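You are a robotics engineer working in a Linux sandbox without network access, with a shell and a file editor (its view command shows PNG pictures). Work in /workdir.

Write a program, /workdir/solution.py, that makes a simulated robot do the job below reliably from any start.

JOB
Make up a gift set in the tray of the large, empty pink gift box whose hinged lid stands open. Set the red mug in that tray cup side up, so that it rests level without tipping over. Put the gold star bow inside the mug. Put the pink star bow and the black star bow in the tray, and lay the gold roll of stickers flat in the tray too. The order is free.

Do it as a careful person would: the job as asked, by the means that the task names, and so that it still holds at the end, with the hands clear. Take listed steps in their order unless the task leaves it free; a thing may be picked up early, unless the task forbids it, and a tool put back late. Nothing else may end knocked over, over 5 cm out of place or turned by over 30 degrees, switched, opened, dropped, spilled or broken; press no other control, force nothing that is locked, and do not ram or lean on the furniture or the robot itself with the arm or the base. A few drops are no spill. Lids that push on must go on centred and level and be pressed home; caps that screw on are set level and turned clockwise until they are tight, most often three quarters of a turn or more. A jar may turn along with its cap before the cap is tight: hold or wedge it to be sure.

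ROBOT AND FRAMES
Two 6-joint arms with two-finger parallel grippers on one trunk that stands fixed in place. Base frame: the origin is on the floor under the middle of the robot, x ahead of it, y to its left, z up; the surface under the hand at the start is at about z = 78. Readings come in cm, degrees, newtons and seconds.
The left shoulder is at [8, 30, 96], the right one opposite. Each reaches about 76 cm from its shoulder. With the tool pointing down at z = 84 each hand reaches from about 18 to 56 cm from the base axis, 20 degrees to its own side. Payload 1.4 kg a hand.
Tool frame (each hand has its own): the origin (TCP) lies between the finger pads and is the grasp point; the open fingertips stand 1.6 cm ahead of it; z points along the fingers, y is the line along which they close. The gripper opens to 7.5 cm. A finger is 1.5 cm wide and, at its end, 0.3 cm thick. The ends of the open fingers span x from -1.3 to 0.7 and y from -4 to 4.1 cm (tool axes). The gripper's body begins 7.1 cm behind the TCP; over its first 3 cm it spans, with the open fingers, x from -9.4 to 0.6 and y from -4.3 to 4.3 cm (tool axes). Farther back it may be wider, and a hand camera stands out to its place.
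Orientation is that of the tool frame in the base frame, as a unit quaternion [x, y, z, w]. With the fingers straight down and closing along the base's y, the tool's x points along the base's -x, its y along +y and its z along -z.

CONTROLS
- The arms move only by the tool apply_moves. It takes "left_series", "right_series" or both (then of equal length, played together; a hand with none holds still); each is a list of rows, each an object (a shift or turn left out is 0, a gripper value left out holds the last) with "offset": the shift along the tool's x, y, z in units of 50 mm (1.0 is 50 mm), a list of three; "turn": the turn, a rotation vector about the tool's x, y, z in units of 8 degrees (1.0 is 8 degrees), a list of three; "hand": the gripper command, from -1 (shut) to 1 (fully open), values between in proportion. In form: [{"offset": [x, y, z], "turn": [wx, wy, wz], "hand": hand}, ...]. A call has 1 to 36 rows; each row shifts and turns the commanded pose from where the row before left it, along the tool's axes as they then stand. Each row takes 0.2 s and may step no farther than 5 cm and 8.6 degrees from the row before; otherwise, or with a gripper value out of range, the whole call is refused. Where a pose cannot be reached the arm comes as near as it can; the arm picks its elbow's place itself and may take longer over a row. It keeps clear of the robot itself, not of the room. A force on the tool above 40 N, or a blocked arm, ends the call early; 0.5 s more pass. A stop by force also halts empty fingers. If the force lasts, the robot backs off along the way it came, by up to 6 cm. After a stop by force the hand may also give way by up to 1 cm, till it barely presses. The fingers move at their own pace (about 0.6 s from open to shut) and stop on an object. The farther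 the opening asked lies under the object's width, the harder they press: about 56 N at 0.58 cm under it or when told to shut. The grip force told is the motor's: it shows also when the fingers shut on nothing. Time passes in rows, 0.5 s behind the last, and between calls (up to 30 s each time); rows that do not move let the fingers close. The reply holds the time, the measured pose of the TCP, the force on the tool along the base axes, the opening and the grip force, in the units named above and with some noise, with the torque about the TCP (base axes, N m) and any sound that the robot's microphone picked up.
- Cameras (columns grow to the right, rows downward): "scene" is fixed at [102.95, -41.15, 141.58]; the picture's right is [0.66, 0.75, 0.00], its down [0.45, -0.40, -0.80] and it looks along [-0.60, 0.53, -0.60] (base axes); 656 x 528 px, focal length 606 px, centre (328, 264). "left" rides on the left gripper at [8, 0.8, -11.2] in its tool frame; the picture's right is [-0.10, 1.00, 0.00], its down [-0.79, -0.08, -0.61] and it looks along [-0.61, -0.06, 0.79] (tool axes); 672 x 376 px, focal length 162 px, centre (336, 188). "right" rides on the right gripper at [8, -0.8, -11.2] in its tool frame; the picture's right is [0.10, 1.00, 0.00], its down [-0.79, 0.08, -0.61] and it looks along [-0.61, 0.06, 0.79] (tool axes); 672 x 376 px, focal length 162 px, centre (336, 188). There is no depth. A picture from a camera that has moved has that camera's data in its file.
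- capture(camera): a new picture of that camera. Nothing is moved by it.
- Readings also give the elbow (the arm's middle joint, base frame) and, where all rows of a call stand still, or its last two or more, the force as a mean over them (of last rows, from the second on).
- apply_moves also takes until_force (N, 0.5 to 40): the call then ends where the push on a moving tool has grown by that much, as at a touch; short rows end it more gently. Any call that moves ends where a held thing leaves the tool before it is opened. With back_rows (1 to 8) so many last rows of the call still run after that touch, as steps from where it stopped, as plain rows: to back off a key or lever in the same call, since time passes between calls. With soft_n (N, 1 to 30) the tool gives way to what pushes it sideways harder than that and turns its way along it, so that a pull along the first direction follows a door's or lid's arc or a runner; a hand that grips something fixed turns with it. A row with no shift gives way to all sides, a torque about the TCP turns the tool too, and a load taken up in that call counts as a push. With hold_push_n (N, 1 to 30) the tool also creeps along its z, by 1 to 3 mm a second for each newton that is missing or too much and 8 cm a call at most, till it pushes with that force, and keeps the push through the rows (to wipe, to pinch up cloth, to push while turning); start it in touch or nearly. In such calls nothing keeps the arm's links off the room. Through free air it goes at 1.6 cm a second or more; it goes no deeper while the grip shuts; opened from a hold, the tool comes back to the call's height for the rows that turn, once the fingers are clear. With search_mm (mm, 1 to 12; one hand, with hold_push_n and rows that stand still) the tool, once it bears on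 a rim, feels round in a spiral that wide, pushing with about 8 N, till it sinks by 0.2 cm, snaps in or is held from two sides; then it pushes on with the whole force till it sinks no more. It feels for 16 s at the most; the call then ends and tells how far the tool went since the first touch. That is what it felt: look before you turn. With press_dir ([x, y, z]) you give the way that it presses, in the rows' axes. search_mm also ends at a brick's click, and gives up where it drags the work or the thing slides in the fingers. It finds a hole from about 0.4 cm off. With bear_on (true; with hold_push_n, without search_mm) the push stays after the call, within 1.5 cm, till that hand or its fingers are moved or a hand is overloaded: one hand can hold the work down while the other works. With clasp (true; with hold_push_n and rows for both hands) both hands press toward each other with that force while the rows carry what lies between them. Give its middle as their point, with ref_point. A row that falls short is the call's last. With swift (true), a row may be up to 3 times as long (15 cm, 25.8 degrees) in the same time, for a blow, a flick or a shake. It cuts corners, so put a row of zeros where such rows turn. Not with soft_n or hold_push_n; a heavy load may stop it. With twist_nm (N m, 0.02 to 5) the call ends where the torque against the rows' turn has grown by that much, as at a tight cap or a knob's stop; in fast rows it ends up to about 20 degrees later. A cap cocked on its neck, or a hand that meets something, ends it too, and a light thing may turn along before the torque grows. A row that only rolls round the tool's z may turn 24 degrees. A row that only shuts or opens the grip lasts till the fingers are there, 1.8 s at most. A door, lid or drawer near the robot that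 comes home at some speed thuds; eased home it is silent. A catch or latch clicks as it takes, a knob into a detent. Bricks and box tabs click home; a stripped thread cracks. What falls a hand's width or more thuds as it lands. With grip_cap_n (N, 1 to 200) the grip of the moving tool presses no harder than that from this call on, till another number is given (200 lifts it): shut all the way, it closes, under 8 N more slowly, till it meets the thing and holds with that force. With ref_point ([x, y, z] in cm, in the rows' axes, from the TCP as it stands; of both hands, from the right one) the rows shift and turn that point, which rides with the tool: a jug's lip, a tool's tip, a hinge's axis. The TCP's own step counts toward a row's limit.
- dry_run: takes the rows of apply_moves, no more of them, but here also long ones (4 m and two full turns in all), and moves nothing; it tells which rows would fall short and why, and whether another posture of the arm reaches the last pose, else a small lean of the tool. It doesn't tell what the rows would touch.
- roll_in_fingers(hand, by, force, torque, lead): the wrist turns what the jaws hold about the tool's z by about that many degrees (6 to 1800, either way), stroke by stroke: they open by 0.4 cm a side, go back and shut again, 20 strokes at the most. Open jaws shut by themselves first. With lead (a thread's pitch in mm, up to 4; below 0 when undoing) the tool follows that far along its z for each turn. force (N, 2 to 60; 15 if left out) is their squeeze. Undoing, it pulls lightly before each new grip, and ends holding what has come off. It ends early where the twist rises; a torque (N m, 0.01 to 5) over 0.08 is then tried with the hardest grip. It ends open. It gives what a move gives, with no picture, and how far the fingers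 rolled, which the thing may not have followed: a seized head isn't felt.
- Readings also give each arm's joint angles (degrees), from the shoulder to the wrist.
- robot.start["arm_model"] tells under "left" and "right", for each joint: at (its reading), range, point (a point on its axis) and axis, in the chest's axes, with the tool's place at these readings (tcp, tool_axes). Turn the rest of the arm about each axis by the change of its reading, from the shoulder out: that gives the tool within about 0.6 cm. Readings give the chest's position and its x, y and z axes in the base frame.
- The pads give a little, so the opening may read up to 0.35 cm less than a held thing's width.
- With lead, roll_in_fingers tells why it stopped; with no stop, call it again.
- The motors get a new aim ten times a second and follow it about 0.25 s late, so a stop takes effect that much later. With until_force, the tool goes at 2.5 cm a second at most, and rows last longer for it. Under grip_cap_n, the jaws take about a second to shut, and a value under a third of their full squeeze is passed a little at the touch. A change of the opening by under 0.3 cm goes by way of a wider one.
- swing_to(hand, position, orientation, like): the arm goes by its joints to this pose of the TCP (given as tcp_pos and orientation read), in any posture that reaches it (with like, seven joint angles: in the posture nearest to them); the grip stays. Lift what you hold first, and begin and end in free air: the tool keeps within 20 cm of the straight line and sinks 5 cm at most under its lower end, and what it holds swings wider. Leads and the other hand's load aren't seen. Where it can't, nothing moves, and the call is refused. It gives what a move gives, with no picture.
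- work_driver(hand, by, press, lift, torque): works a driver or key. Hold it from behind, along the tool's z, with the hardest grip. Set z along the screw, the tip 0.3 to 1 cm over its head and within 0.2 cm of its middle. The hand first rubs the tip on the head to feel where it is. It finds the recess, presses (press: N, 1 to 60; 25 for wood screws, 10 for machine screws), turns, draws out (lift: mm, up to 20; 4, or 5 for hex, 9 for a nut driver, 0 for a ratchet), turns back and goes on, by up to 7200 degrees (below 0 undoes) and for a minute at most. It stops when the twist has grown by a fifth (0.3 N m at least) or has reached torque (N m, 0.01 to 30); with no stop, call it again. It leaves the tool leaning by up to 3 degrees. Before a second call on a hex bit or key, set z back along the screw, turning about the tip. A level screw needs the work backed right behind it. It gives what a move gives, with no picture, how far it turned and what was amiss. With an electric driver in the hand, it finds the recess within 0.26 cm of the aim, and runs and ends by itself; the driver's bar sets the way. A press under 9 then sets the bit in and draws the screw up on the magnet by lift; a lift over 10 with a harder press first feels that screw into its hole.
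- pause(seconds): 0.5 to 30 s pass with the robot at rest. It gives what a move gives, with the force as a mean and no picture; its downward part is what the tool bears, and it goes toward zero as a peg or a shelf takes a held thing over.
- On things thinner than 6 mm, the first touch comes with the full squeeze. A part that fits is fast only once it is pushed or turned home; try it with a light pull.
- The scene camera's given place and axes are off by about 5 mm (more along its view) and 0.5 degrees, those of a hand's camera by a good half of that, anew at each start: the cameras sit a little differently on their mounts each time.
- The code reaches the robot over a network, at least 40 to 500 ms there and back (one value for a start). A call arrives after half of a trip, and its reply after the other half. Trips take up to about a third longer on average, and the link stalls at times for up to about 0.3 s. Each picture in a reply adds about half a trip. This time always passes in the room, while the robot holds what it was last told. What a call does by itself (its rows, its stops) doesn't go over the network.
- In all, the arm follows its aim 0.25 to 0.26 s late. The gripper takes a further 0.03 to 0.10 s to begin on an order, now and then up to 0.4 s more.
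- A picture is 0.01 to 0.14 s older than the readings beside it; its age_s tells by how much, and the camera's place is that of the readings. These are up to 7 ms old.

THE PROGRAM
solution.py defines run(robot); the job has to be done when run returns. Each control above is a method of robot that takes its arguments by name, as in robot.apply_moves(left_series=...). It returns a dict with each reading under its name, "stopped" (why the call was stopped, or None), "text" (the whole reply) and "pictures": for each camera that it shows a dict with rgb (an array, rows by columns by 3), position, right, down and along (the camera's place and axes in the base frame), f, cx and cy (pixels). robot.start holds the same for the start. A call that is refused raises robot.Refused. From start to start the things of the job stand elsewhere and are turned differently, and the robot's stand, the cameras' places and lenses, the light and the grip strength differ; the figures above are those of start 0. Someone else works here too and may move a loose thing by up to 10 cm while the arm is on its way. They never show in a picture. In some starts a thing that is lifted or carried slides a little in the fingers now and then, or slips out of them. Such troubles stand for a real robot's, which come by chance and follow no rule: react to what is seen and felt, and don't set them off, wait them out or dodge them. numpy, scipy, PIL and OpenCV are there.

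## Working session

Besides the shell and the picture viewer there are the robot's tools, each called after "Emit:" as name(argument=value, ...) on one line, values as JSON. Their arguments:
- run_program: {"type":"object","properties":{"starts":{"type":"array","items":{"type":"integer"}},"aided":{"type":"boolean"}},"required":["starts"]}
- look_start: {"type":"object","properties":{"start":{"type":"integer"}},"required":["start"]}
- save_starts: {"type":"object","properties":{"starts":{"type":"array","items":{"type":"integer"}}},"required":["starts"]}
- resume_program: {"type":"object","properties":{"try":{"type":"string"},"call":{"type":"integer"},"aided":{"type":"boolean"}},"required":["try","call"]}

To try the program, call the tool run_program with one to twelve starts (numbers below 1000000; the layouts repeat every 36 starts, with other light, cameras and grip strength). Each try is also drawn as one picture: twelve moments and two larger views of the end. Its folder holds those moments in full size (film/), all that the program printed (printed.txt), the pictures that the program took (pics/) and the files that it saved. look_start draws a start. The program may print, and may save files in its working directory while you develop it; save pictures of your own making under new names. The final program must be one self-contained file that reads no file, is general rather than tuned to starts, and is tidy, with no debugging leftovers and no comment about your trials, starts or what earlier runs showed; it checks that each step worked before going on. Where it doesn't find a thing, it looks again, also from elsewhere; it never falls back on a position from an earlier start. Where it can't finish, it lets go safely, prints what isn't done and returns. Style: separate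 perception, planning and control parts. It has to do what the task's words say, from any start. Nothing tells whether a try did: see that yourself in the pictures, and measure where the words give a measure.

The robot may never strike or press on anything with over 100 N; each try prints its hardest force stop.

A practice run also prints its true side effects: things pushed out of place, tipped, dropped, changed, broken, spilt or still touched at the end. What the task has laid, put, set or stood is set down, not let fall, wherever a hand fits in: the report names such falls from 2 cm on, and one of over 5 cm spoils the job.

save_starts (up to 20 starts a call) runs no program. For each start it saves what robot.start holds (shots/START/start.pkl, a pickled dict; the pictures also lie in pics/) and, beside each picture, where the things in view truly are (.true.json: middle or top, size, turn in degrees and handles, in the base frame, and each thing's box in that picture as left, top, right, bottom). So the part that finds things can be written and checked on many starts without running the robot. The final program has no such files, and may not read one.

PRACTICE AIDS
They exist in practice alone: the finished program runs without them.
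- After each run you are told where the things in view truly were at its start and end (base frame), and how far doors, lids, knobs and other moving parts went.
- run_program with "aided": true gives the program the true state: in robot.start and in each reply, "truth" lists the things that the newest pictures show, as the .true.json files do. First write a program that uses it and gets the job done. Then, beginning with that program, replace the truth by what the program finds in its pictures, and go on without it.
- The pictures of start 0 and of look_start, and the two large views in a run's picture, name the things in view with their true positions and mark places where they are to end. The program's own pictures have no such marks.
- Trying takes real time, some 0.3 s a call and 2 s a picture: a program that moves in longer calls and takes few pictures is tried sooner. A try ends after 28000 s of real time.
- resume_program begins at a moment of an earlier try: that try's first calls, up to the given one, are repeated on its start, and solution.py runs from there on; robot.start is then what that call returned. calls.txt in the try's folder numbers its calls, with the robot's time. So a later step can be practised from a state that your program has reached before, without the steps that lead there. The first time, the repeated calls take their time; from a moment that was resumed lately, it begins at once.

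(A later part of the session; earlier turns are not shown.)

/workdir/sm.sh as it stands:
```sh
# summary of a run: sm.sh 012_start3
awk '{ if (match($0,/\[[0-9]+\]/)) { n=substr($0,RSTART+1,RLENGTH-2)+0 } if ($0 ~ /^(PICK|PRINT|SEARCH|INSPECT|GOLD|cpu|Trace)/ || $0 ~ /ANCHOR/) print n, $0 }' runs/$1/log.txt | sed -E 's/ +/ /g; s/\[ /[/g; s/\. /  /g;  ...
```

```bash
cd /workdir && ./sm.sh 040_start472 | uniq -f1 | cut -c1-160 | head -40; grep -E "LOOK|truth" runs/040_start472/log.txt | head -24 | cut -c1-220; grep -H GOLD runs/040_*/log.txt | sed 's/runs.040_start//; s/.log.txt:GOLD//' | tr '\n' ';'
```

```text
6 PICK gold star bow right [29 45 0] rim 0 -> red mug [66.49 -21.72 88 ] cost 1.0
14 PRINT Setback: the gold star bow is not where it was
16 SEARCH ['gold star bow'] set()
28 GOLD False 1.9
30 PICK gold star bow right [32 45 0] rim 0 -> red mug [66.49 -21.72 88 ] cost 2.6
37 PRINT Setback: the gold star bow is not where it was
39 PICK gold roll of stickers right [-14 10 0] rim 0 -> tray [41.33 -58.19 78.3 ] cost 0.6
68 PICK pink star bow right [24 30 0] rim 0 -> tray [55.94 -47.65 78.3 ] cost 0.3
99 PICK black star bow right [28 20 0] rim 0 -> tray [50.71 -54.58 78.3 ] cost 0.1
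131 PICK red mug right [8 40 -0] rim -1 -> tray [49.52 -65.9 78.3 ] cost 0.5
171 SEARCH ['gold star bow'] set()
182 GOLD False 2.3
224 SEARCH ['gold star bow'] set()
235 GOLD False 0.2
277 SEARCH ['gold star bow'] set()
288 GOLD False 0.0
330 SEARCH ['gold star bow'] set()
341 GOLD False 0.3
384 PRINT Not done: gold star bow
384 cpu 126.806951169
LOOK [0] scene None | red mu[ 66.5 -21.7] gold r[ 27.5 -44.6] gold s[64.7  2.5] black [ 39.  -14.7] pink s[ 58.7 -26.9] h4
     truth mug[ 66.7 -21.7  82.7] star[64.6  3.1 78.9] star[ 58.5 -26.5  78.9] star[ 38.2 -14.1  78.9] seal[ 27.3 -44.5  79.5]
LOOK [0] left False twist [0. 0. 0.] shift [0. 0. 0.] | red mu[ 66.5 -21.7] gold r[ 27.5 -44.6] gold s[64.7  2.5] black [ 39.  -14.7] pink s[ 58.7 -26.9] h4
     truth mug[ 66.7 -21.7  82.7] star[64.6  3.1 78.9] star[ 58.5 -26.5  78.9] star[ 38.2 -14.1  78.9] seal[ 27.3 -44.5  79.5]
LOOK [0] right True twist [3.8 0.8 3.5] shift [ 0.62 -0.04  0.01] | red mu[ 66.5 -21.7] gold r[ 27.5 -44.6] gold s[64.7  2.5] black [ 38.2 -14.6] pink s[ 58.3 -26.5] h4
     truth mug[ 66.7 -21.7  82.7] star[64.6  3.1 78.9] star[ 58.5 -26.5  78.9] star[ 38.2 -14.1  78.9] seal[ 27.3 -44.5  79.5]
LOOK [5] left True twist [3.  1.5 2.7] shift [ 0.35  0.78 -0.46] | red mu[ 66.5 -21.7] gold r[ 27.5 -44.6] gold s[64.7  2.5] black [ 38.3 -14.3] pink s[ 58.3 -26.5] h4
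     truth mug[ 66.7 -21.7  82.7] star[64.6  3.1 78.9] star[ 58.5 -26.5  78.9] star[ 38.2 -14.1  78.9] seal[ 27.3 -44.5  79.5]
LOOK [11] right False twist [3.8 0.8 3.5] shift [ 0.62 -0.04  0.01] | red mu[ 66.5 -21.7] gold r[ 27.5 -44.6] gold s[65.4  5.1] black [ 38.3 -14.3] pink s[ 58.3 -26.5] h4
     truth mug[ 66.7 -21.7  82.7] star[64.6  3.1 78.9] star[ 58.5 -26.5  78.9] star[ 38.2 -14.1  78.9] seal[ 27.3 -44.5  79.5]
LOOK [14] right False twist [3.8 0.8 3.5] shift [ 0.62 -0.04  0.01] | red mu[ 66.5 -21.7] gold r[ 27.5 -44.6] black [ 38.3 -14.3] pink s[ 58.3 -26.5] h4
     truth mug[ 66.7 -21.7  82.7] star[64.6  3.1 78.9]<tool [ 5.4 -1.2  3. ]> star[ 58.5 -26.5  78.9] star[ 38.2 -14.1  78.9] seal[ 27.3 -44.5  79.5]
LOOK [16] scene None | red mu[ 66.5 -21.7] gold r[ 27.5 -44.6] black [ 38.3 -14.3] pink s[ 58.3 -26.5] h3
     truth mug[ 66.7 -21.7  82.7] star[64.6  3.1 78.9] star[ 58.5 -26.5  78.9] star[ 38.2 -14.1  78.9] seal[ 27.3 -44.5  79.5]
LOOK [19] scene None | red mu[ 66.5 -21.7] gold r[ 27.5 -44.6] black [ 38.3 -14.3] pink s[ 58.3 -26.5] h3
     truth mug[ 66.7 -21.7  82.7] star[64.6  3.1 78.9] star[ 58.5 -26.5  78.9] star[ 38.2 -14.1  78.9] seal[ 27.3 -44.5  79.5]
LOOK [24] scene None | red mu[ 66.5 -21.7] gold r[ 27.5 -44.6] black [ 38.3 -14.3] pink s[ 58.3 -26.5] h3
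     truth mug[ 66.7 -21.7  82.7] star[64.6  3.1 78.9] star[ 58.5 -26.5  78.9] star[ 38.2 -14.1  78.9] seal[ 27.3 -44.5  79.5]
LOOK_INTO_MUG ['gold star bow'] set()
LOOK [30] right False twist [3.8 0.8 3.5] shift [ 0.62 -0.04  0.01] | red mu[ 66.5 -21.7] gold r[ 27.5 -44.6] black [ 37.4 -13.6] pink s[ 58.6 -25.9] gold s[64.4  6.5] h3
     truth mug[ 66.7 -21.7  82.7] star[64.6  3.1 78.9] star[ 58.5 -26.5  78.9] star[ 38.2 -14.1  78.9] seal[ 27.3 -44.5  79.5]
LOOK [34] right False twist [3.8 0.8 3.5] shift [ 0.62 -0.04  0.01] | red mu[ 66.5 -21.7] gold r[ 27.5 -44.6] black [ 37.4 -13.6] pink s[ 58.6 -25.9] gold s[65.3  5.4] h3
     truth mug[ 66.7 -21.7  82.7] star[64.6  3.1 78.9] star[ 58.5 -26.5  78.9] star[ 38.2 -14.1  78.9] seal[ 27.3 -44.5  79.5]
LOOK [37] right False twist [3.8 0.8 3.5] shift [ 0.62 -0.04  0.01] | red mu[ 66.5 -21.7] gold r[ 27.5 -44.6] black [ 37.4 -13.6] pink s[ 58.6 -25.9] h3
471 True 8.6;471 True 7.6;472 False 1.9;472 False 2.3;472 False 0.2;472 False 0.0;472 False 0.3;477 True 2.2;477 True 2.1;482 True 8.2;482 True 2.4;483 None 6.0;483 True 5.8;485 True 2.3;485 True 6.2;487 True 0.5;487 True 2.4;489 True 4.4;489 True 6.5;497 True 4.4;497 True 2.2;498 True 2.4;498 True 5.9;502 True 4.1;502 True 2.3;534 True 2.7;534 True 7.9;
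```

```bash
cd /workdir && cat src/p2c_world.py && cat src/p2b_things.py
```

```text
# ---- What is known of the table ------------------------------------------------------

TRAY, TABLE = "tray", "table"
CELL = 0.5
CELLS = at_height(grid(*(np.arange(axis[0], axis[-1], CELL) for axis in WORK_AREA)), TABLE_Z).reshape(
    len(np.arange(WORK_AREA[0][0], WORK_AREA[0][-1], CELL)), -1, 3)
CLOSE_RANGE = 30.0   # of a hand's camera, within which it is trusted over the scene camera
SLACK = 4.5          # by which two cameras may differ about one place


def hand_range(view):
    """How far off a hand's camera sees the table steeply enough."""
    return min(2.2 * (view.eye.p[2] - TABLE_Z), view.reach)


class World:
    """The box, the things and the free table, as last seen."""

    def __init__(self):
        self.box = None
        self.things = {}                   # name: pose of the middle of its foot
        self.handle = np.zeros(len(RIM))   # evidence for the handle's direction in the mug's own frame
        self.held = None
        self.unseen = set()                # things that have been put down and not been seen since
        self.faint = set()                 # bows that have only been made out dimly, from afar
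        self.bow_let_go = None             # where the gold bow may have left the mug unnoticed
        self.bow_seen_in_mug = False
        self.decoys = {name: [] for name in KINDS}
        self.misses = []                   # grasps that failed: name, place, tool axes
        self.taken_from = []               # places on the table where things have been picked up
        self.stops_made = dict.fromkeys(KINDS, 0)
        self.clutter = np.full(CELLS.shape[:2], 0.5, np.float32)

    def slabs(self):
        return [BEAM] + [(self.box @ frame, half) for frame, half in BOX_SLABS if self.box is not None]

    def in_tray(self, points, margin=0.0):
        return (np.abs(self.box.inward(points)[..., :2]) < BOX_HALF - BOX_WALL - margin).all(-1)

    def on_ground(self, points):
        return at_height(points, TABLE_Z + TRAY_FLOOR * self.in_tray(at_height(points, TABLE_Z)))

    def surely_table(self, points):
        """Whether points lie between the box and places where things stand or stood."""
        corners = self.box.outward(at_height(grid((-1, 1), (-1, 1)) * (BOX_HALF - 4.0), 0.0))
        places = np.vstack([corners, *self.taken_from, *(pose.p for pose in self.things.values())])
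        edges = ConvexHull(places[:, :2]).equations
        return (points[:, :2] @ edges[:, :2].T + edges[:, 2] < 0.5).all(1)

    def is_done(self, name):
        if name == GOLD_BOW:
            return self.bow_let_go is not None and name not in self.things
        return name in self.things and bool(self.in_tray(self.things[name].p, KINDS[name].radius - 1.0))

    def undone(self):
        return [name for name in (GOLD_BOW, ROLL, PINK_BOW, BLACK_BOW, MUG) if not self.is_done(name)]

    def missing(self):
        return [name for name in self.undone() if name not in self.things]

    def take(self, name):
        self.held = name
        self.misses.pop()
        self.faint.discard(name)
        self.taken_from.append(self.things[name].p)
        if name == GOLD_BOW:
            self.bow_let_go = None
        if name == MUG:
            self.bow_seen_in_mug = False
        return self.things.pop(name)

    def put(self, name, pose, goal):
        self.held = None
        if goal == MUG:
            self.bow_let_go = pose.p
            return
        self.things[name] = Pose(self.on_ground(pose.p), turn(2, bearing(pose.R[:, 0])))
        self.unseen.add(name)
        self.stops_made[name] += goal == TABLE

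    def lose(self, name, place):
        self.held = None
        self.decoys[name].clear()
        if name == MUG and self.bow_let_go is not None:
            self.bow_let_go = place

    def expect_miss(self, name, axes):
        """Counts a grasp as missed until the thing is taken."""
        self.misses.append((name, self.things[name].p, axes))

    def missed_axes(self, name):
        return [axes for other, place, axes in self.misses if other == name and apart(place, self.things[name].p) < 2.0]

    def drop_phantoms(self, most_misses):
        """Stops believing in things that the fingers keep missing."""
        for name in list(self.things):
            if len(self.missed_axes(name)) >= most_misses:
                self.decoys[name].append(self.things.pop(name).p)
                self.misses = [miss for miss in self.misses if miss[0] != name]

    def drop_look_alikes(self):
        """Stops believing in the bows that are left over when no hand can get at them."""
        for name in self.undone():
            if name in BOWS and name in self.things and MUG in self.things:
                self.decoys[name].append(self.things.pop(name).p)

    def handle_bearings(self):
        """The directions, in the mug's own frame, that its handle may have."""
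        best = self.handle.max()
        return bearing(RIM[self.handle >= best - 1.5 - 0.3 * max(best, 0.0)])

    def clutter_at(self, points, clutter=None):
        cells = (points[..., :2] - CELLS[0, 0, :2]) / CELL
        return View.sample(self.clutter if clutter is None else clutter, cells[..., ::-1])

    def locate_box(self, view):
        """Finds the box in the scene camera's picture, or follows it if it has been moved."""
        box = None
        if self.box is not None:
            box, fit = settle_box(view, self.box)
            if fit.share < 0.6:
                box = None
        box = box or find_box(view)
        if self.box is None:
            self.box = box
        elif box is not None and length(box.outward(BOX_EDGES) - self.box.outward(BOX_EDGES)).max() > 1.2:
            for name, pose in self.things.items():
                if self.in_tray(pose.p):
                    self.things[name] = box @ self.box.inverse() @ pose
                    self.unseen.add(name)
            self.box = box

    def observe(self, view, from_hand):
        """Takes in what a picture shows; its camera must be placed in the same frame as the box."""
        view.screen_slabs(self.slabs())
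        for foot, radius, top in POSTS:
            view.screen_body(np.vstack([at_height(foot + radius * RIM[::9], z) for z in (BEAM[0].p[2], top)]))
        for name in KINDS:
            if name == self.held or (name == GOLD_BOW and self.bow_seen_in_mug):
                continue
            foot = self._track(view, name, from_hand)
            if name not in self.things:
                continue
            pose = self.things[name] if foot is None else Pose(foot, self.things[name].R)
            if name == MUG and foot is not None:
                self.handle = 0.8 * self.handle + handle_evidence(view.toward(foot), pose)
            if name == MUG and from_hand and self.held != GOLD_BOW:
                self._check_mug(view, pose)
            self._cover(view, name, pose)
        self._map_clutter(view, from_hand)

    def _check_mug(self, view, pose):
        gold = gold_in_mug(view, pose)
        if gold:
            self.bow_let_go, self.bow_seen_in_mug = pose.p, True
            self.things.pop(GOLD_BOW, None)
        elif gold is not None and not self.bow_seen_in_mug:
            self.bow_let_go = None

    def _candidates(self, view, name, from_hand):
        """Places where the picture may show the thing, and how much it looks so."""
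        feet = self.on_ground(CELLS[::2, ::2].reshape(-1, 3))
        pixels, seen = view.project(feet + UP * min(KINDS[name].height / 2, 3.0))
        seen &= view.sample(cv2.dilate(view.member[name], np.ones((7, 7))), pixels) > 0.4
        seen &= self.in_tray(feet) | (from_shoulders(feet) < KINDS[name].reach)
        if from_hand:
            seen &= apart(feet, view.eye.p) < hand_range(view)
        if name == GOLD_BOW and self.bow_let_go is not None:
            seen &= apart(feet, self.bow_let_go) < 20.0
        feet = feet[seen]
        return feet, likeness(view, name, feet)[0] if len(feet) else np.zeros(0)

    def _track(self, view, name, from_hand):
        """Finds, follows or loses one thing; tells where the picture shows its foot, if it does."""
        if name in self.things and from_hand and apart(self.things[name].p, view.eye.p) < CLOSE_RANGE:
            foot = self._refine(view, name, self.things[name].p, True)
            if foot is not None:
                self._note(name, foot, True, SLACK)
                return foot
        feet, score = self._candidates(view, name, from_hand)
        close = from_hand & (apart(feet, view.eye.p) < CLOSE_RANGE)
        for decoy in self.decoys[name]:
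            score -= 0.5 * (apart(feet, decoy) < SLACK) * ~close
        if name in self.faint and (name not in self.things or (score > 0.75).any()):
            self.faint.remove(name)
            self.things.pop(name, None)
        if name in self.things:
            shift = apart(feet, self.things[name].p)
            if not (score[shift < SLACK] > 0.3).any():
                self._doubt(view, name, from_hand)
            if name in self.things:
                score += np.select([shift < SLACK, close & (shift < 12.0)], [0.3, -0.2], -np.inf)
        for _ in range(3):
            if not len(feet) or score.max() < 0.6:
                break
            best = score.argmax()
            foot = self._refine(view, name, feet[best], close[best])
            if foot is not None:
                if name in BOWS and name not in self.things and score[best] < 0.7:
                    self.faint.add(name)
                self._note(name, foot, close[best], SLACK + 1.0 if from_hand else 2.5)
                return foot
            score[apart(feet, feet[best]) < 3.0] = 0.0
        return None

    def _doubt(self, view, name, from_hand):
        """Forgets a thing that is not seen although its place is in plain sight.

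        For a thing in the tray that takes a second look, close and well placed.
        """
        foot = self.things[name].p
        away = apart(foot, view.eye.p)
        if from_hand and not (9.0 * (name == MUG) < away < min(CLOSE_RANGE, hand_range(view))):
            return
        if likeness(view, name, foot[None])[1][0] < 0.8 or view.project(foot + SLACK * RIM)[1].mean() < 0.8:
            return
        if not self.is_done(name):
            del self.things[name]
            self.decoys[name] += [foot] * from_hand
        elif name in self.unseen and from_hand and view.height_doubt < 0.5:
            del self.things[name]
        else:
            self.unseen.add(name)

    def _refine(self, view, name, foot, close):
        """The place near `foot` at which the thing's outline fits the picture; or None."""
        view, doubt = view.toward(foot), view.height_doubt * close
        ground = self.on_ground(foot)[2]
        foot = at_height(foot, np.clip(foot[2], ground - 2.5 * doubt, ground + 2.5 * doubt))
        if name in BOWS:
            foot, score = fit_bow(view, name, foot, doubt)
            return foot if score > 0.25 or not close else None
        sigma = (0.01, 0.01, 0.01, 0.8, 0.8, 0.01 + 0.7 * doubt)
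        return fit_cylinder(view, name, Pose(foot, np.eye(3)), sigma, 0.66 if name == MUG and close else 0.55)

    def _note(self, name, foot, close, slack):
        """Takes a sighting. One from afar only counts if the thing is new or has moved by more than `slack`."""
        known = self.things.get(name)
        self.unseen.discard(name)
        if close:
            self.faint.discard(name)
        if known is None or apart(foot, known.p) > slack:
            self.things[name] = Pose(foot, np.eye(3))
            if name == MUG:
                self.handle[:] = 0.0
        elif close:
            self.things[name] = Pose(foot, known.R)
        for other in BOWS if close else ():
            if other != name and other in self.things and apart(self.things[other].p, foot) < KINDS[name].radius + 0.3:
                del self.things[other]

    @staticmethod
    def _cover(view, name, pose):
        """Hides a known thing from the search for the others."""
        mask = np.zeros_like(view.screen)
        view.paint(mask, pose.outward(body_points(name)), 2)
        if name == MUG:
            handle = np.zeros_like(mask)
            view.paint(handle, pose.outward(handle_points(bearing(RIM[::6])).reshape(-1, 3)), 4)
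            handle *= (1 - mask) * cv2.dilate(np.float32(view.member[MUG] > 0.5), np.ones((5, 5)))
            mask, view.blocked = mask + handle, np.maximum(view.blocked, handle)
        for other in BOWS:
            view.member[other] = view.member[other] * (1 - mask)
        view.screen_body(pose.outward(body_points(name)))

    def _map_clutter(self, view, from_hand):
        bare = (view.light > 0.5) & (np.abs(view.redness) < 0.12) & (np.abs(view.yellowness) < 0.25)
        pixels, seen = view.project(CELLS)
        away = apart(CELLS, view.eye.p)
        seen &= view.clear(pixels) & (view.sample(view.screen, pixels) > away)
        if from_hand:
            seen &= away < hand_range(view)
        self.clutter[seen] = view.sample(cv2.dilate(np.float32(~bare), np.ones((2, 2))), pixels)[seen]


# ---- The robot's hands ---------------------------------------------------------------

# The edges that bound a finger as its camera sees it (y from the pad): ends, points to use, way outward.
FINGER_OUTLINE = [((0.7, 0.22, 1.2), (0.7, 0.67, -1.1), 7, (0, 1, 0)),
                  ((0.7, 0.78, -1.6), (0.7, 2.15, -4.8), 9, (0, 1, 0)),
                  ((-1.5, 0.17, 1.0), (-4.5, 0.36, -2.2), 10, (0, -1, 0)),
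                  ((0.52, 0.12, 1.54), (0.52, 0.18, 1.54), 2, (1, 0, 1))]


@dataclass
class Calibration:
    """How one hand and its camera truly lie, compared with what the motors read."""
    side: str
    mount: Pose = None                                              # the camera in the tool frame
    twist: np.ndarray = field(default_factory=lambda: np.zeros(3))  # of the wrist's pitch, lean and roll
    shift: np.ndarray = field(default_factory=lambda: np.zeros(3))
    known: bool = False

    def _error(self, pose):
        joints = inverse_kinematics(self.side, pose)[0]
        return wrist_axes(joints + np.r_[0, 0, 0, self.twist]) @ np.swapaxes(wrist_axes(joints), -1, -2)

    def true(self, read):
        return Pose(read.p + self.shift, self._error(read) @ read.R)

    def read(self, true):
        return Pose(true.p - self.shift, np.swapaxes(self._error(true), -1, -2) @ true.R)

    def learn(self, read, true):
        joints = inverse_kinematics(self.side, read)[0]
        wrist = Rotation.from_matrix(turn(2, -joints[0]) @ true.R @ FINGERS_DOWN).as_euler("YXZ", degrees=True)
        self.twist = wrap(wrist - [joints[1:4].sum() - 180.0, joints[4], joints[5]])
        self.shift = true.p - read.p
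        self.known = True


def fit_mount(view, tool, opening):
    """The hand camera's pose in the tool frame, from where it sees the fingers (None if it cannot tell)."""
    points, tangents, outward = [], [], []
    for first, last, count, way in FINGER_OUTLINE:
        for mirror in (np.array([1, 1, 1]), np.array([1, -1, 1])):
            points.append((np.linspace(first, last, count) + (0, opening / 2, 0)) * mirror)
            tangents += [unit(np.subtract(last, first)) * mirror] * count
            outward += [way * mirror] * count
    points = tool.outward(np.vstack(points))
    pixels, normals = edge_normals(view, points, np.array(tangents) @ tool.R.T)
    beyond = view.project(points + 0.1 * np.array(outward) @ tool.R.T)[0] - pixels
    normals *= np.sign((normals * beyond).sum(1))[:, None]
    darkness = np.clip(-np.log(view.light), 0.0, 1.3)
    fit = fit_outline(view, darkness, lambda motion: (points, normals), view.eye.p, np.full(6, 0.3), 0.6)
    return fit.place(tool).inverse() @ view.eye if fit.share > 0.72 else None


def calibrate(view, box, calibration, read, laden):
    """Corrects the hand's pose by where its camera sees the box; tells whether that could be done.

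    What a laden hand holds hides much of the box; then less of its outline will do, if that fits well.
    """
    tool = calibration.true(read)
    sigma = (1.0, 1.0, 1.0, 0.5, 0.5, 0.4) if calibration.known else (3.0, 3.0, 3.0, 1.0, 1.0, 0.6)
    fit = fit_box(view, box, tool.p, sigma)
    if fit.share < 0.65 or fit.count < (40 if laden and calibration.known and fit.share > 0.85 else 70):
        return False
    calibration.learn(read, fit.transform().inverse() @ tool)
    view.eye, view.height_doubt = calibration.true(read) @ calibration.mount, 0.25
    return True


# ---- Round things --------------------------------------------------------------------

RIM = heading(np.arange(0.0, 360.0, 5.0))
SIGHT_ANGLES = np.radians(np.arange(0.0, 360.0, 20.0))
RIBBON_SIZE = {GOLD_BOW: 0.955, PINK_BOW: 0.975, BLACK_BOW: 1.0}   # of a bow's patch of colour against its outline


def body_points(name):
    """Points on a thing's surface, in its own frame (from the middle of its foot), ring by ring."""
    kind = KINDS[name]
    heights = np.linspace(0.4, kind.height, 19) if name == MUG else np.linspace(0.0, kind.height, 7)
    return np.vstack([at_height(kind.radius * RIM, z) for z in heights])


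def handle_points(bearings):
    """Points along the mug's handle, for handles that point to these bearings."""
    return heading(bearings)[..., None, :] * HANDLE[:, :1] + HANDLE[:, 1:] * UP


def silhouettes(view, name, feet):
    """Pixels of the middles of things that stand on `feet`, and the ways from there to their outlines."""
    kind = KINDS[name]
    middles = feet + UP * kind.height / 2
    sight = unit(middles - view.eye.p)
    across = unit(np.cross(sight, UP))
    normals = (np.cos(SIGHT_ANGLES)[:, None] * np.cross(across, sight)[:, None]
               + np.sin(SIGHT_ANGLES)[:, None] * across[:, None])
    half = np.array([kind.radius, kind.radius, kind.height / 2])
    if name in BOWS:
        outline = half * unit(normals * half)
    else:
        outline = half * at_height(unit(normals[..., :2]), 2 * ramp(normals[..., 2], -0.2, 0.2) - 1)
    pixels = view.project(middles)[0][:, None]
    return pixels, view.project(middles[:, None] + outline)[0] - pixels


def likeness(view, name, feet):
    """How much the picture looks like the thing standing on each of `feet`, and how much of it would show."""
    kind = KINDS[name]

    def mean_over(image, pixels):
        seen = view.clear(pixels) & (view.sample(view.screen, pixels) > apart(feet, view.eye.p)[:, None])
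        return (view.sample(image, pixels) * seen).sum(1) / np.maximum(seen.sum(1), 1), seen.mean(1)

    def top(radius):
        return view.project(feet[:, None] + at_height(radius * RIM[::6], kind.height))[0]

    middles, ways = silhouettes(view, name, feet)
    inside = middles + np.hstack([0.4 * ways[:, ::2], 0.75 * ways])
    if name == MUG:
        wall = grid(np.arange(-60, 61, 20), (1.5, 3.0, 4.5, 6.0))
        facing = heading(bearing(view.eye.p - feet)[:, None] + wall[:, 0])
        inside = view.project(feet[:, None] + at_height(kind.radius * facing, wall[:, 1]))[0]
    outside = middles + np.hstack([1.35 * ways, 1.7 * ways])
    within, shown = mean_over(view.member[name], inside)
    around = np.sort(view.sample(view.member[name], outside), 1)
    score = within - 2.0 * around[:, :-6 if name == MUG else -3].mean(1)
    if name == MUG:
        steepness = (view.eye.p[2] - feet[:, 2] - kind.height) / apart(feet, view.eye.p)
        score -= mean_over(view.member[MUG], top(2.6))[0] * ramp(steepness, 0.1, 0.3)
    elif name == ROLL:
        hole = mean_over(view.light, top(0.5))[0] / np.maximum(mean_over(view.light, top(2.3))[0], 0.01)
        score *= 0.5 + 0.5 * ramp(hole, 0.85, 0.65)
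    ground, framed = mean_over(view.ground, outside)
    if name in BOWS:
        score *= ramp(ground, 0.35, 0.6)
    shown = np.minimum(shown, 1.5 * framed) * (length(ways).min(1) > 2.5)
    return score * ramp(shown, 0.25, 0.6), shown


def fit_bow(view, name, foot, height_doubt):
    """The place near `foot` where a bow's outline best parts its colour from the ground, and how well it does.

    Where the camera's height is in doubt, the bow's size in the picture has a say in how far away it is.
    """
    member, half = view.member[name] - 0.5, UP * KINDS[name].height / 2
    if name == BLACK_BOW and height_doubt:   # its shadow is dark too, but less so against the ground round it
        middles, ways = silhouettes(view, name, foot[None])
        around = np.percentile(view.sample(view.light, middles + np.hstack([1.4 * ways, 1.7 * ways])), 65)
        member = np.minimum(member, ramp(view.light / around, 0.6, 0.35) - 0.5)
    rings = RIBBON_SIZE[name] * np.linspace(0.7, 1.3, 6)
    sight = foot + half - view.eye.p
    drop = sight[2]
    for reach, stretch in ((1.3, 0.2), (0.5, 0.1)):
        across = unit(np.cross(sight, UP))
        steps = np.linspace(-reach, reach, 9)
        trials = grid(steps, steps, np.linspace(-stretch, stretch, 7) if height_doubt else [0.0])
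        sights = (sight + trials[:, :2] @ [across, unit(np.cross(across, sight))]) * np.exp(trials[:, 2:])
        middles, ways = silhouettes(view, name, view.eye.p + sights - half)
        pixels = middles + np.hstack([ring * ways for ring in rings])
        signs = np.repeat([1, 1, 1, -1, -1, -1], ways.shape[1])
        score = (view.sample(member, pixels) * view.clear(pixels) * signs).mean(1)
        weight = np.exp((score - score.max()) / 0.012)
        sight = weight @ sights / weight.sum()
    trust = height_doubt ** 2 / (height_doubt ** 2 + (0.035 * drop) ** 2)
    return view.eye.p + sight * (trust + (1 - trust) * drop / sight[2]) - half, score.max()


def hull_outline(view, points, keep):
    """Those of a convex body's points that bound its picture, and the outward normals there."""
    pixels = view.project(points)[0]
    corners = pixels[cv2.convexHull(pixels.astype(np.float32), returnPoints=False)[:, 0]]
    normals = unit(np.roll(corners, -1, 0) - corners)[:, ::-1] * [1, -1]
    inside = (corners * normals).sum(1) - pixels @ normals.T
    bounding = (inside.min(1) < 0.15) & keep
    return bounding, normals[inside.argmin(1)][bounding]


def fit_cylinder(view, name, pose, sigma, least_share=0.55):
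    """The place of the mug's or the roll's foot at which its outline lies on the picture; or None.

    Where the colour runs on beyond the outline, as into the mug's handle, that part counts as hidden.
    Unless most of the outline shows, it must be met from two opposite sides.
    """
    own = body_points(name)
    points = pose.outward(own)
    coloured = own[:, 2] < KINDS[name].height - (1.4 if name == MUG else -1.0)

    def outline(motion):
        bounding, normals = hull_outline(view, moved(points, pose.p, motion), coloured)
        return points[bounding], normals

    fit = fit_outline(view, view.tone[name], outline, pose.p, sigma, 0.5)
    if fit.count < 10:
        return None
    bounding, normals = outline(fit.motion)
    pixels = view.project(fit.apply(bounding))[0]
    offsets, found = find_edges(view, view.tone[name], pixels, normals, 2.5, 0.5)
    met = found & (np.abs(offsets) < 1.3)
    shown = met | (view.clear(pixels) & (view.sample(view.member[name], pixels + 1.5 * normals) < 0.5))
    opposed = ((normals[met] @ normals[met].T < -0.7).sum(1) >= 3).sum() >= 6
    if met.sum() > (least_share if opposed else 0.85) * shown.sum() and (opposed or shown.mean() > 0.6):
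        return fit.apply(pose.p)
    return None


def held_pose(view, name, tool, held, handle_bearings):
    """Where a held thing now sits in the tool frame; it is masked in the view afterwards.

    The mug can slide and swing between the pads, which shows best at its foot.
    """
    foot = None
    if name == MUG:
        for handle in handle_points(handle_bearings)[:, :, None] + grid(*[(-0.6, 0.6)] * 3):
            view.paint(view.blocked, (tool @ held).outward(handle.reshape(-1, 3)), 2)
        foot = fit_cylinder(view, name, tool @ held, (5.0, 5.0, 0.01, 0.8, 0.8, 0.6))
    if foot is not None:
        foot = np.where([True, False, True], tool.inward(foot), held.p)
        if length(foot - held.p) > 0.7:
            swing = bearing((foot - GRIP_POINT)[::-2]) - bearing((held.p - GRIP_POINT)[::-2])
            held = Pose(foot, turn(1, swing) @ held.R)
    view.paint(view.blocked, (tool @ held).outward(body_points(name)), 6)
    return held


def handle_evidence(view, mug):
    """For each direction of RIM in the mug's own frame, how much the picture speaks for a handle there."""
    body = np.zeros_like(view.blocked)
    view.paint(body, mug.outward(body_points(MUG)), 2)
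    pixels = view.project(mug.outward(handle_points(bearing(RIM)).reshape(-1, 3)))[0].reshape(len(RIM), -1, 2)
    red = view.sample(cv2.dilate(view.member[MUG], np.ones((2, 2))), pixels)
    return ((2 * red - 1) * view.clear(pixels) * (view.sample(body, pixels) < 0.1)).sum(1)


def gold_in_mug(view, mug):
    """Whether gold ribbon lies on the mug's dark floor (None if the picture cannot tell)."""
    points = mug.outward(np.vstack([at_height(radius * RIM[::3], 2.2) for radius in (0.8, 1.5, 2.2)]))
    sight = view.eye.p - points
    mouth = points + sight * (KINDS[MUG].height - 2.2) / np.maximum(sight[:, 2:], 0.1)
    pixels = view.project(points)[0]
    shown = (apart(mouth, mug.p) < KINDS[MUG].radius - 1.0) & view.clear(pixels)
    if shown.mean() < 0.25:
        return None
    gold = view.sample(ramp(view.yellowness, 0.25, 0.45) * view.ruffled, pixels[shown]).mean()
    if gold < 0.05 and np.median(view.sample(view.light, pixels[shown])) < 0.35:
        return False
    return True if gold > 0.3 else None
```

```bash
cd /workdir && cat src/p5_job.py
```

```text
# ======================================================================================
# The job
# ======================================================================================

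MOST_STEPS = 36
MOST_SEARCHES = 4
MOST_MISSES = 3
DEEP_PINCH = 0.53   # the opening from which the pads lie well along the curve of the mug's wall
PARKING_SWINGS = (45.0, 80.0)
BEARING_LOOKS = ((0.0, 0.0), (-20.0, 35.0), (20.0, -35.0))   # swing from the box's bearing, yaw
LOOKOUTS = [(swing, radius) for radius in (30.0, 46.0) for swing in (-15.0, -55.0, 25.0)]


class Job:
    def __init__(self, robot):
        self.robot = robot
        self.world = World()
        self.arms = {side: Arm(robot, side) for side in SIDES}
        self.grip = None
        self.searches = 0

    def run(self):
        pictures = self.robot.start["pictures"]
        self.look_from_afar(pictures["scene"])
        for side, arm in self.arms.items():
            self.look(arm, pictures[side])
        for _ in range(MOST_STEPS):
            try:
                if not self.step():
                    break
            except Setback as setback:
                print("Setback:", setback)
                self.recover()
        for arm in self.arms.values():
            self.attempt(self.park, arm)
        undone = self.world.undone()
        print("Not done: " + ", ".join(undone) if undone else "The gift set is made up.")

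    def step(self):
        """Does the next thing that is due; tells whether there is any use in going on."""
        world = self.world
        if not world.undone():
            self.inspect()
            return bool(world.undone())
        if world.missing() and self.searches == 0:
            self.search()
        move = None
        if world.box is not None:
            for arm in self.arms.values():
                self.find_bearings(arm)
            move = plan_move(world, [arm.calibration for arm in self.arms.values()])
        if move is None:
            world.drop_look_alikes()
            self.search()
            return self.searches <= MOST_SEARCHES
        arm = self.arms[move.side]
        self.make_way(arm)
        self.pick(arm, move)
        self.set_down(arm, move.goal, move.wish)
        self.look_from_afar()
        if move.goal == MUG:
            self.look_into_mug()
        return True

    @staticmethod
    def attempt(action, *arguments):
        """Tells whether an action that the job can do without went through."""
        try:
            action(*arguments)
        except Setback as setback:
            print("Setback:", setback)
            return False
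        return True

    # ---- Looking ---------------------------------------------------------------------

    def look_from_afar(self, picture=None):
        view = View(picture or self.robot.capture(camera="scene")["pictures"]["scene"])
        for side, arm in self.arms.items():
            view.block_arm(side, arm.pose, arm.opening)
        self.world.locate_box(view)
        if self.world.box is not None:
            self.world.observe(view, from_hand=False)

    def look(self, arm, picture=None):
        """Looks with a hand's camera; tells whether the box was seen where it is known to be.

        A hand that could not be calibrated on the box is only trusted about what lies right before it.
        """
        world, view = self.world, arm.view(picture)
        if self.grip is not None:
            self.grip.pose = held_pose(view, self.grip.name, arm.pose, self.grip.pose, world.handle_bearings())
        if world.box is None:
            world.locate_box(view)
        sure = world.box is not None and calibrate(view, world.box, arm.calibration, arm.read, self.grip is not None)
        if arm.calibration.known:
            world.observe(view, from_hand=True)
        elif world.box is not None and arm.bearing_looks == len(BEARING_LOOKS):
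            view.height_doubt, view.reach = 1.5, 21.0
            world.observe(view, from_hand=True)
        return sure

    def find_bearings(self, arm):
        """Shows the box and the open fingers to the hand's camera until both have been fitted."""
        toward = np.clip(bearing(self.world.box.p - SWING_AXIS[arm.side]), -35.0, 35.0)
        for swing, yaw in BEARING_LOOKS[arm.bearing_looks:]:
            if arm.calibration.known and arm.mount_fitted:
                return
            arm.bearing_looks += 1
            self.visit(arm, raised_pose(arm.side, toward + swing, 42.0, yaw, 35.0))

    def visit(self, arm, pose):
        """Looks from a pose, if the hand can get there."""
        self.make_way(arm)
        if pose is not None and self.attempt(self.travel, arm, pose):
            self.look(arm)

    def clear_view(self, swing):
        for arm in self.arms.values():
            self.attempt(self.park, arm, swing)
        self.look_from_afar()

    def search(self):
        """Looks for what is missing: from afar with the arms drawn aside, then all over with the hands."""
        self.searches += 1
        for swing in PARKING_SWINGS:
            self.clear_view(swing)
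            if not self.world.missing():
                return
        if GOLD_BOW in self.world.missing():
            self.look_into_mug()
        for side, arm in self.arms.items():
            for swing, radius in LOOKOUTS:
                if self.world.missing():
                    self.visit(arm, raised_pose(side, outward(side, swing), radius, 0.0, radius - 30.0))

    def look_at(self, point, most_slant):
        """Looks down on a point with the hand that gets the better view of it."""
        views = [plan_viewpoint(self.world, arm.calibration, point, most_slant) for arm in self.arms.values()]
        best = int(np.argmin([cost for cost, _ in views]))
        if np.isfinite(views[best][0]):
            self.visit(self.arms[SIDES[best]], views[best][1])

    def look_into_mug(self):
        if MUG in self.world.things and not self.world.bow_seen_in_mug:
            self.look_at(self.world.things[MUG].p + 2.0 * UP, 25.0)

    def inspect(self):
        """Checks that all is where it belongs, with the hands clear."""
        world = self.world
        self.look_into_mug()
        self.clear_view(PARKING_SWINGS[0])
        for name in list(world.unseen):
            if name in world.unseen and name in world.things:
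                self.look_at(world.things[name].p, 50.0)

    # ---- Moving ----------------------------------------------------------------------

    def travel(self, arm, goal):
        spheres = gripper_spheres(arm.opening)
        if self.grip is not None:
            spheres = np.vstack([spheres, self.grip.spheres()])
        paths = plan_journey(self.world, arm.calibration, arm.calibration.true(arm.aim), goal, spheres)
        if not paths:
            raise Setback(f"no free way for the {arm.side} hand")
        for path in paths:
            arm.follow(path, FREE_PACE if self.grip is None else LADEN_PACE)

    def park(self, arm, swing=PARKING_SWINGS[0]):
        goal = raised_pose(arm.side, outward(arm.side, swing), 36.0, 0.0, 20.0)
        if length(goal.p - arm.pose.p) > 5.0:
            self.travel(arm, goal)

    def make_way(self, arm):
        for other in self.arms.values():
            if other is not arm:
                self.park(other)

    def pick(self, arm, move):
        world, name = self.world, move.name
        planned = world.things[name].p
        most_cost = 4.0 + grasp_cost(world, arm.calibration, name, grasp_pose(name, planned, move.axes, move.rim))

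        def grasp():
            if name not in world.things or apart(world.things[name].p, planned) > SLACK:
                raise Setback(f"the {name} is not where it was")
            pose = grasp_pose(name, world.things[name].p, move.axes, move.rim)
            if not grasp_cost(world, arm.calibration, name, pose) < most_cost:
                raise Setback(f"the {name} needs another grasp")
            return pose

        world.expect_miss(name, move.axes)
        arm.open(HANDLING[name].approach)
        self.travel(arm, above(world, arm.calibration, name, grasp(), planned))
        self.look(arm)
        top = above(world, arm.calibration, name, grasp(), planned)
        arm.go(top, slack=1.0)
        arm.go(hover(name, grasp()))
        for _ in range(3):
            self.look(arm)
            off = apart(grasp().p, arm.pose.p)
            arm.settle(hover(name, grasp()))
            if off < 0.7:
                break
        self.close_on(arm, name, grasp())
        self.grip, arm.bears_mug = first_grip(name, arm.side, arm.pose, world.take(name), move.rim), name == MUG
        self.lift(arm, hover(name, Pose(arm.pose.p, move.axes)), top.shifted(TRAIL * UP))

    def lift(self, arm, just_clear, top):
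        """Raises what is held, gently at first, and feels whether it stays in the fingers."""
        pinch = arm.opening
        for pose, pace in ((just_clear, FINE_PACE), (top, LADEN_PACE)):
            arm.go(pose, pace)
            self.check_grip(arm)
            if arm.opening < min(DEEP_PINCH, pinch - 0.15):
                self.look(arm)
                raise Setback(f"the {self.grip.name} has slid in the fingers")

    @staticmethod
    def close_on(arm, name, pose):
        """Lowers the fingers and shuts them. A pinch that only gets the edge of the mug's rim is made again, deeper."""
        for deeper in (0.0, 0.4, 0.8):
            if deeper:
                arm.open(HANDLING[name].approach)
            if arm.lower(pose.shifted(-deeper * UP)) > 0.8 + deeper:
                raise Setback(f"the fingers met something over the {name}")
            arm.shut(HANDLING[name].force)
            if name != MUG or arm.opening > DEEP_PINCH:
                break
        if not arm.holds(name):
            raise Setback(f"the fingers did not get the {name}")

    def check_grip(self, arm):
        if not arm.holds(self.grip.name):
            raise Setback(f"the {self.grip.name} slipped out")

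    def set_down(self, arm, goal, wish):
        world, grip, name = self.world, self.grip, self.grip.name

        def landing():
            self.check_grip(arm)
            if goal == MUG and MUG not in world.things:
                raise Setback(f"the {MUG} is not where it was")
            found = plan_landing(world, arm.calibration, grip, arm.pose, goal, wish)
            if found is None:
                raise Setback(f"no place for the {name}")
            return found

        def approach(spot, pose):
            self.travel(arm, above(world, arm.calibration, name, pose, spot))
            if not self.look(arm) and goal == TRAY:
                self.look_from_afar()
                self.look(arm)

        if name == MUG:
            self.look(arm)
        spot, first = landing()
        approach(spot, first)
        wish = wish or Pose(spot, first.R @ grip.pose.R)
        spot, pose = landing()
        if apart(pose.p, first.p) > 2.0 or length(to_vector(pose.R.T @ first.R)) > 12.0:
            approach(spot, pose)
        top = above(world, arm.calibration, name, pose, spot)
        arm.go(top, slack=0.7)
        if goal == MUG:
            arm.go(pose.shifted(2.0 * UP))
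            self.look(arm)
            spot = landing()[0]
        pose = setting_pose(world, grip, spot, pose.R)
        arm.go(pose.shifted(2.0 * UP))
        arm.settle(pose.shifted(2.0 * UP), 0.15 if goal == MUG else 0.25)
        self.check_grip(arm)
        if arm.lower(pose) > (1.2 if goal == TRAY else 1.5):
            raise Setback(f"the {name} met something on its way down")
        self.let_go(arm, goal)
        arm.go(top.shifted(TRAIL * UP))
        self.look(arm)

    def let_go(self, arm, goal):
        if arm.bears_mug:
            arm.rest_mug()
        name, placed = self.grip.name, arm.pose @ self.grip.pose
        arm.open(HANDLING[name].release)
        self.grip = None
        self.world.put(name, placed, goal)
        if goal == MUG:
            self.narrow_fingers(arm, name)
        arm.go(hover(name, arm.pose), FINE_PACE)

    @staticmethod
    def narrow_fingers(arm, name):
        """Keeps the fingers from jamming in the mug's mouth, unless what they let go is still between them."""
        arm.open(KINDS[name].radius, HANDLING[name].force)
        if arm.opening > HANDLING[name].widths[0]:
            arm.open(HANDLING[name].release)

    def recover(self):
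        """Gets both hands empty and clear of things, and sees how things stand."""
        for arm in self.arms.values():
            if self.grip is not None and self.grip.side == arm.side:
                self.attempt(self.unload, arm)
            elif arm.clenched:
                self.attempt(arm.open, min(arm.opening + 2.0, FULL_OPENING))
            self.attempt(self.rise, arm)
        self.world.drop_phantoms(MOST_MISSES)
        self.look_from_afar()

    def rise(self, arm):
        if arm.pose.p[2] < TRAVEL_Z:
            arm.go(Pose(at_height(arm.pose.p, TRAVEL_Z + TRAIL), arm.pose.R))

    def unload(self, arm):
        """Sets what is held down where it is, if it has not left its place or cannot be brought to bare table."""
        world, grip = self.world, self.grip
        if arm.holds(grip.name) and apart((arm.pose @ grip.pose).p, world.taken_from[-1]) > 3.0:
            self.attempt(self.rise, arm)
            self.attempt(self.set_down, arm, TABLE, None)
        if self.grip is not None and arm.holds(grip.name):
            foot = world.on_ground((arm.pose @ grip.pose).p)
            pose = setting_pose(world, grip, foot, levelled(arm.pose.R, grip))
            self.attempt(arm.go, pose.shifted(2.0 * UP), FINE_PACE)
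            self.attempt(arm.lower, pose)
            self.let_go(arm, TABLE)
        elif self.grip is not None:
            world.lose(grip.name, arm.pose.p)
            self.grip, arm.bears_mug, self.searches = None, False, 0


def run(robot):
    Job(robot).run()
```

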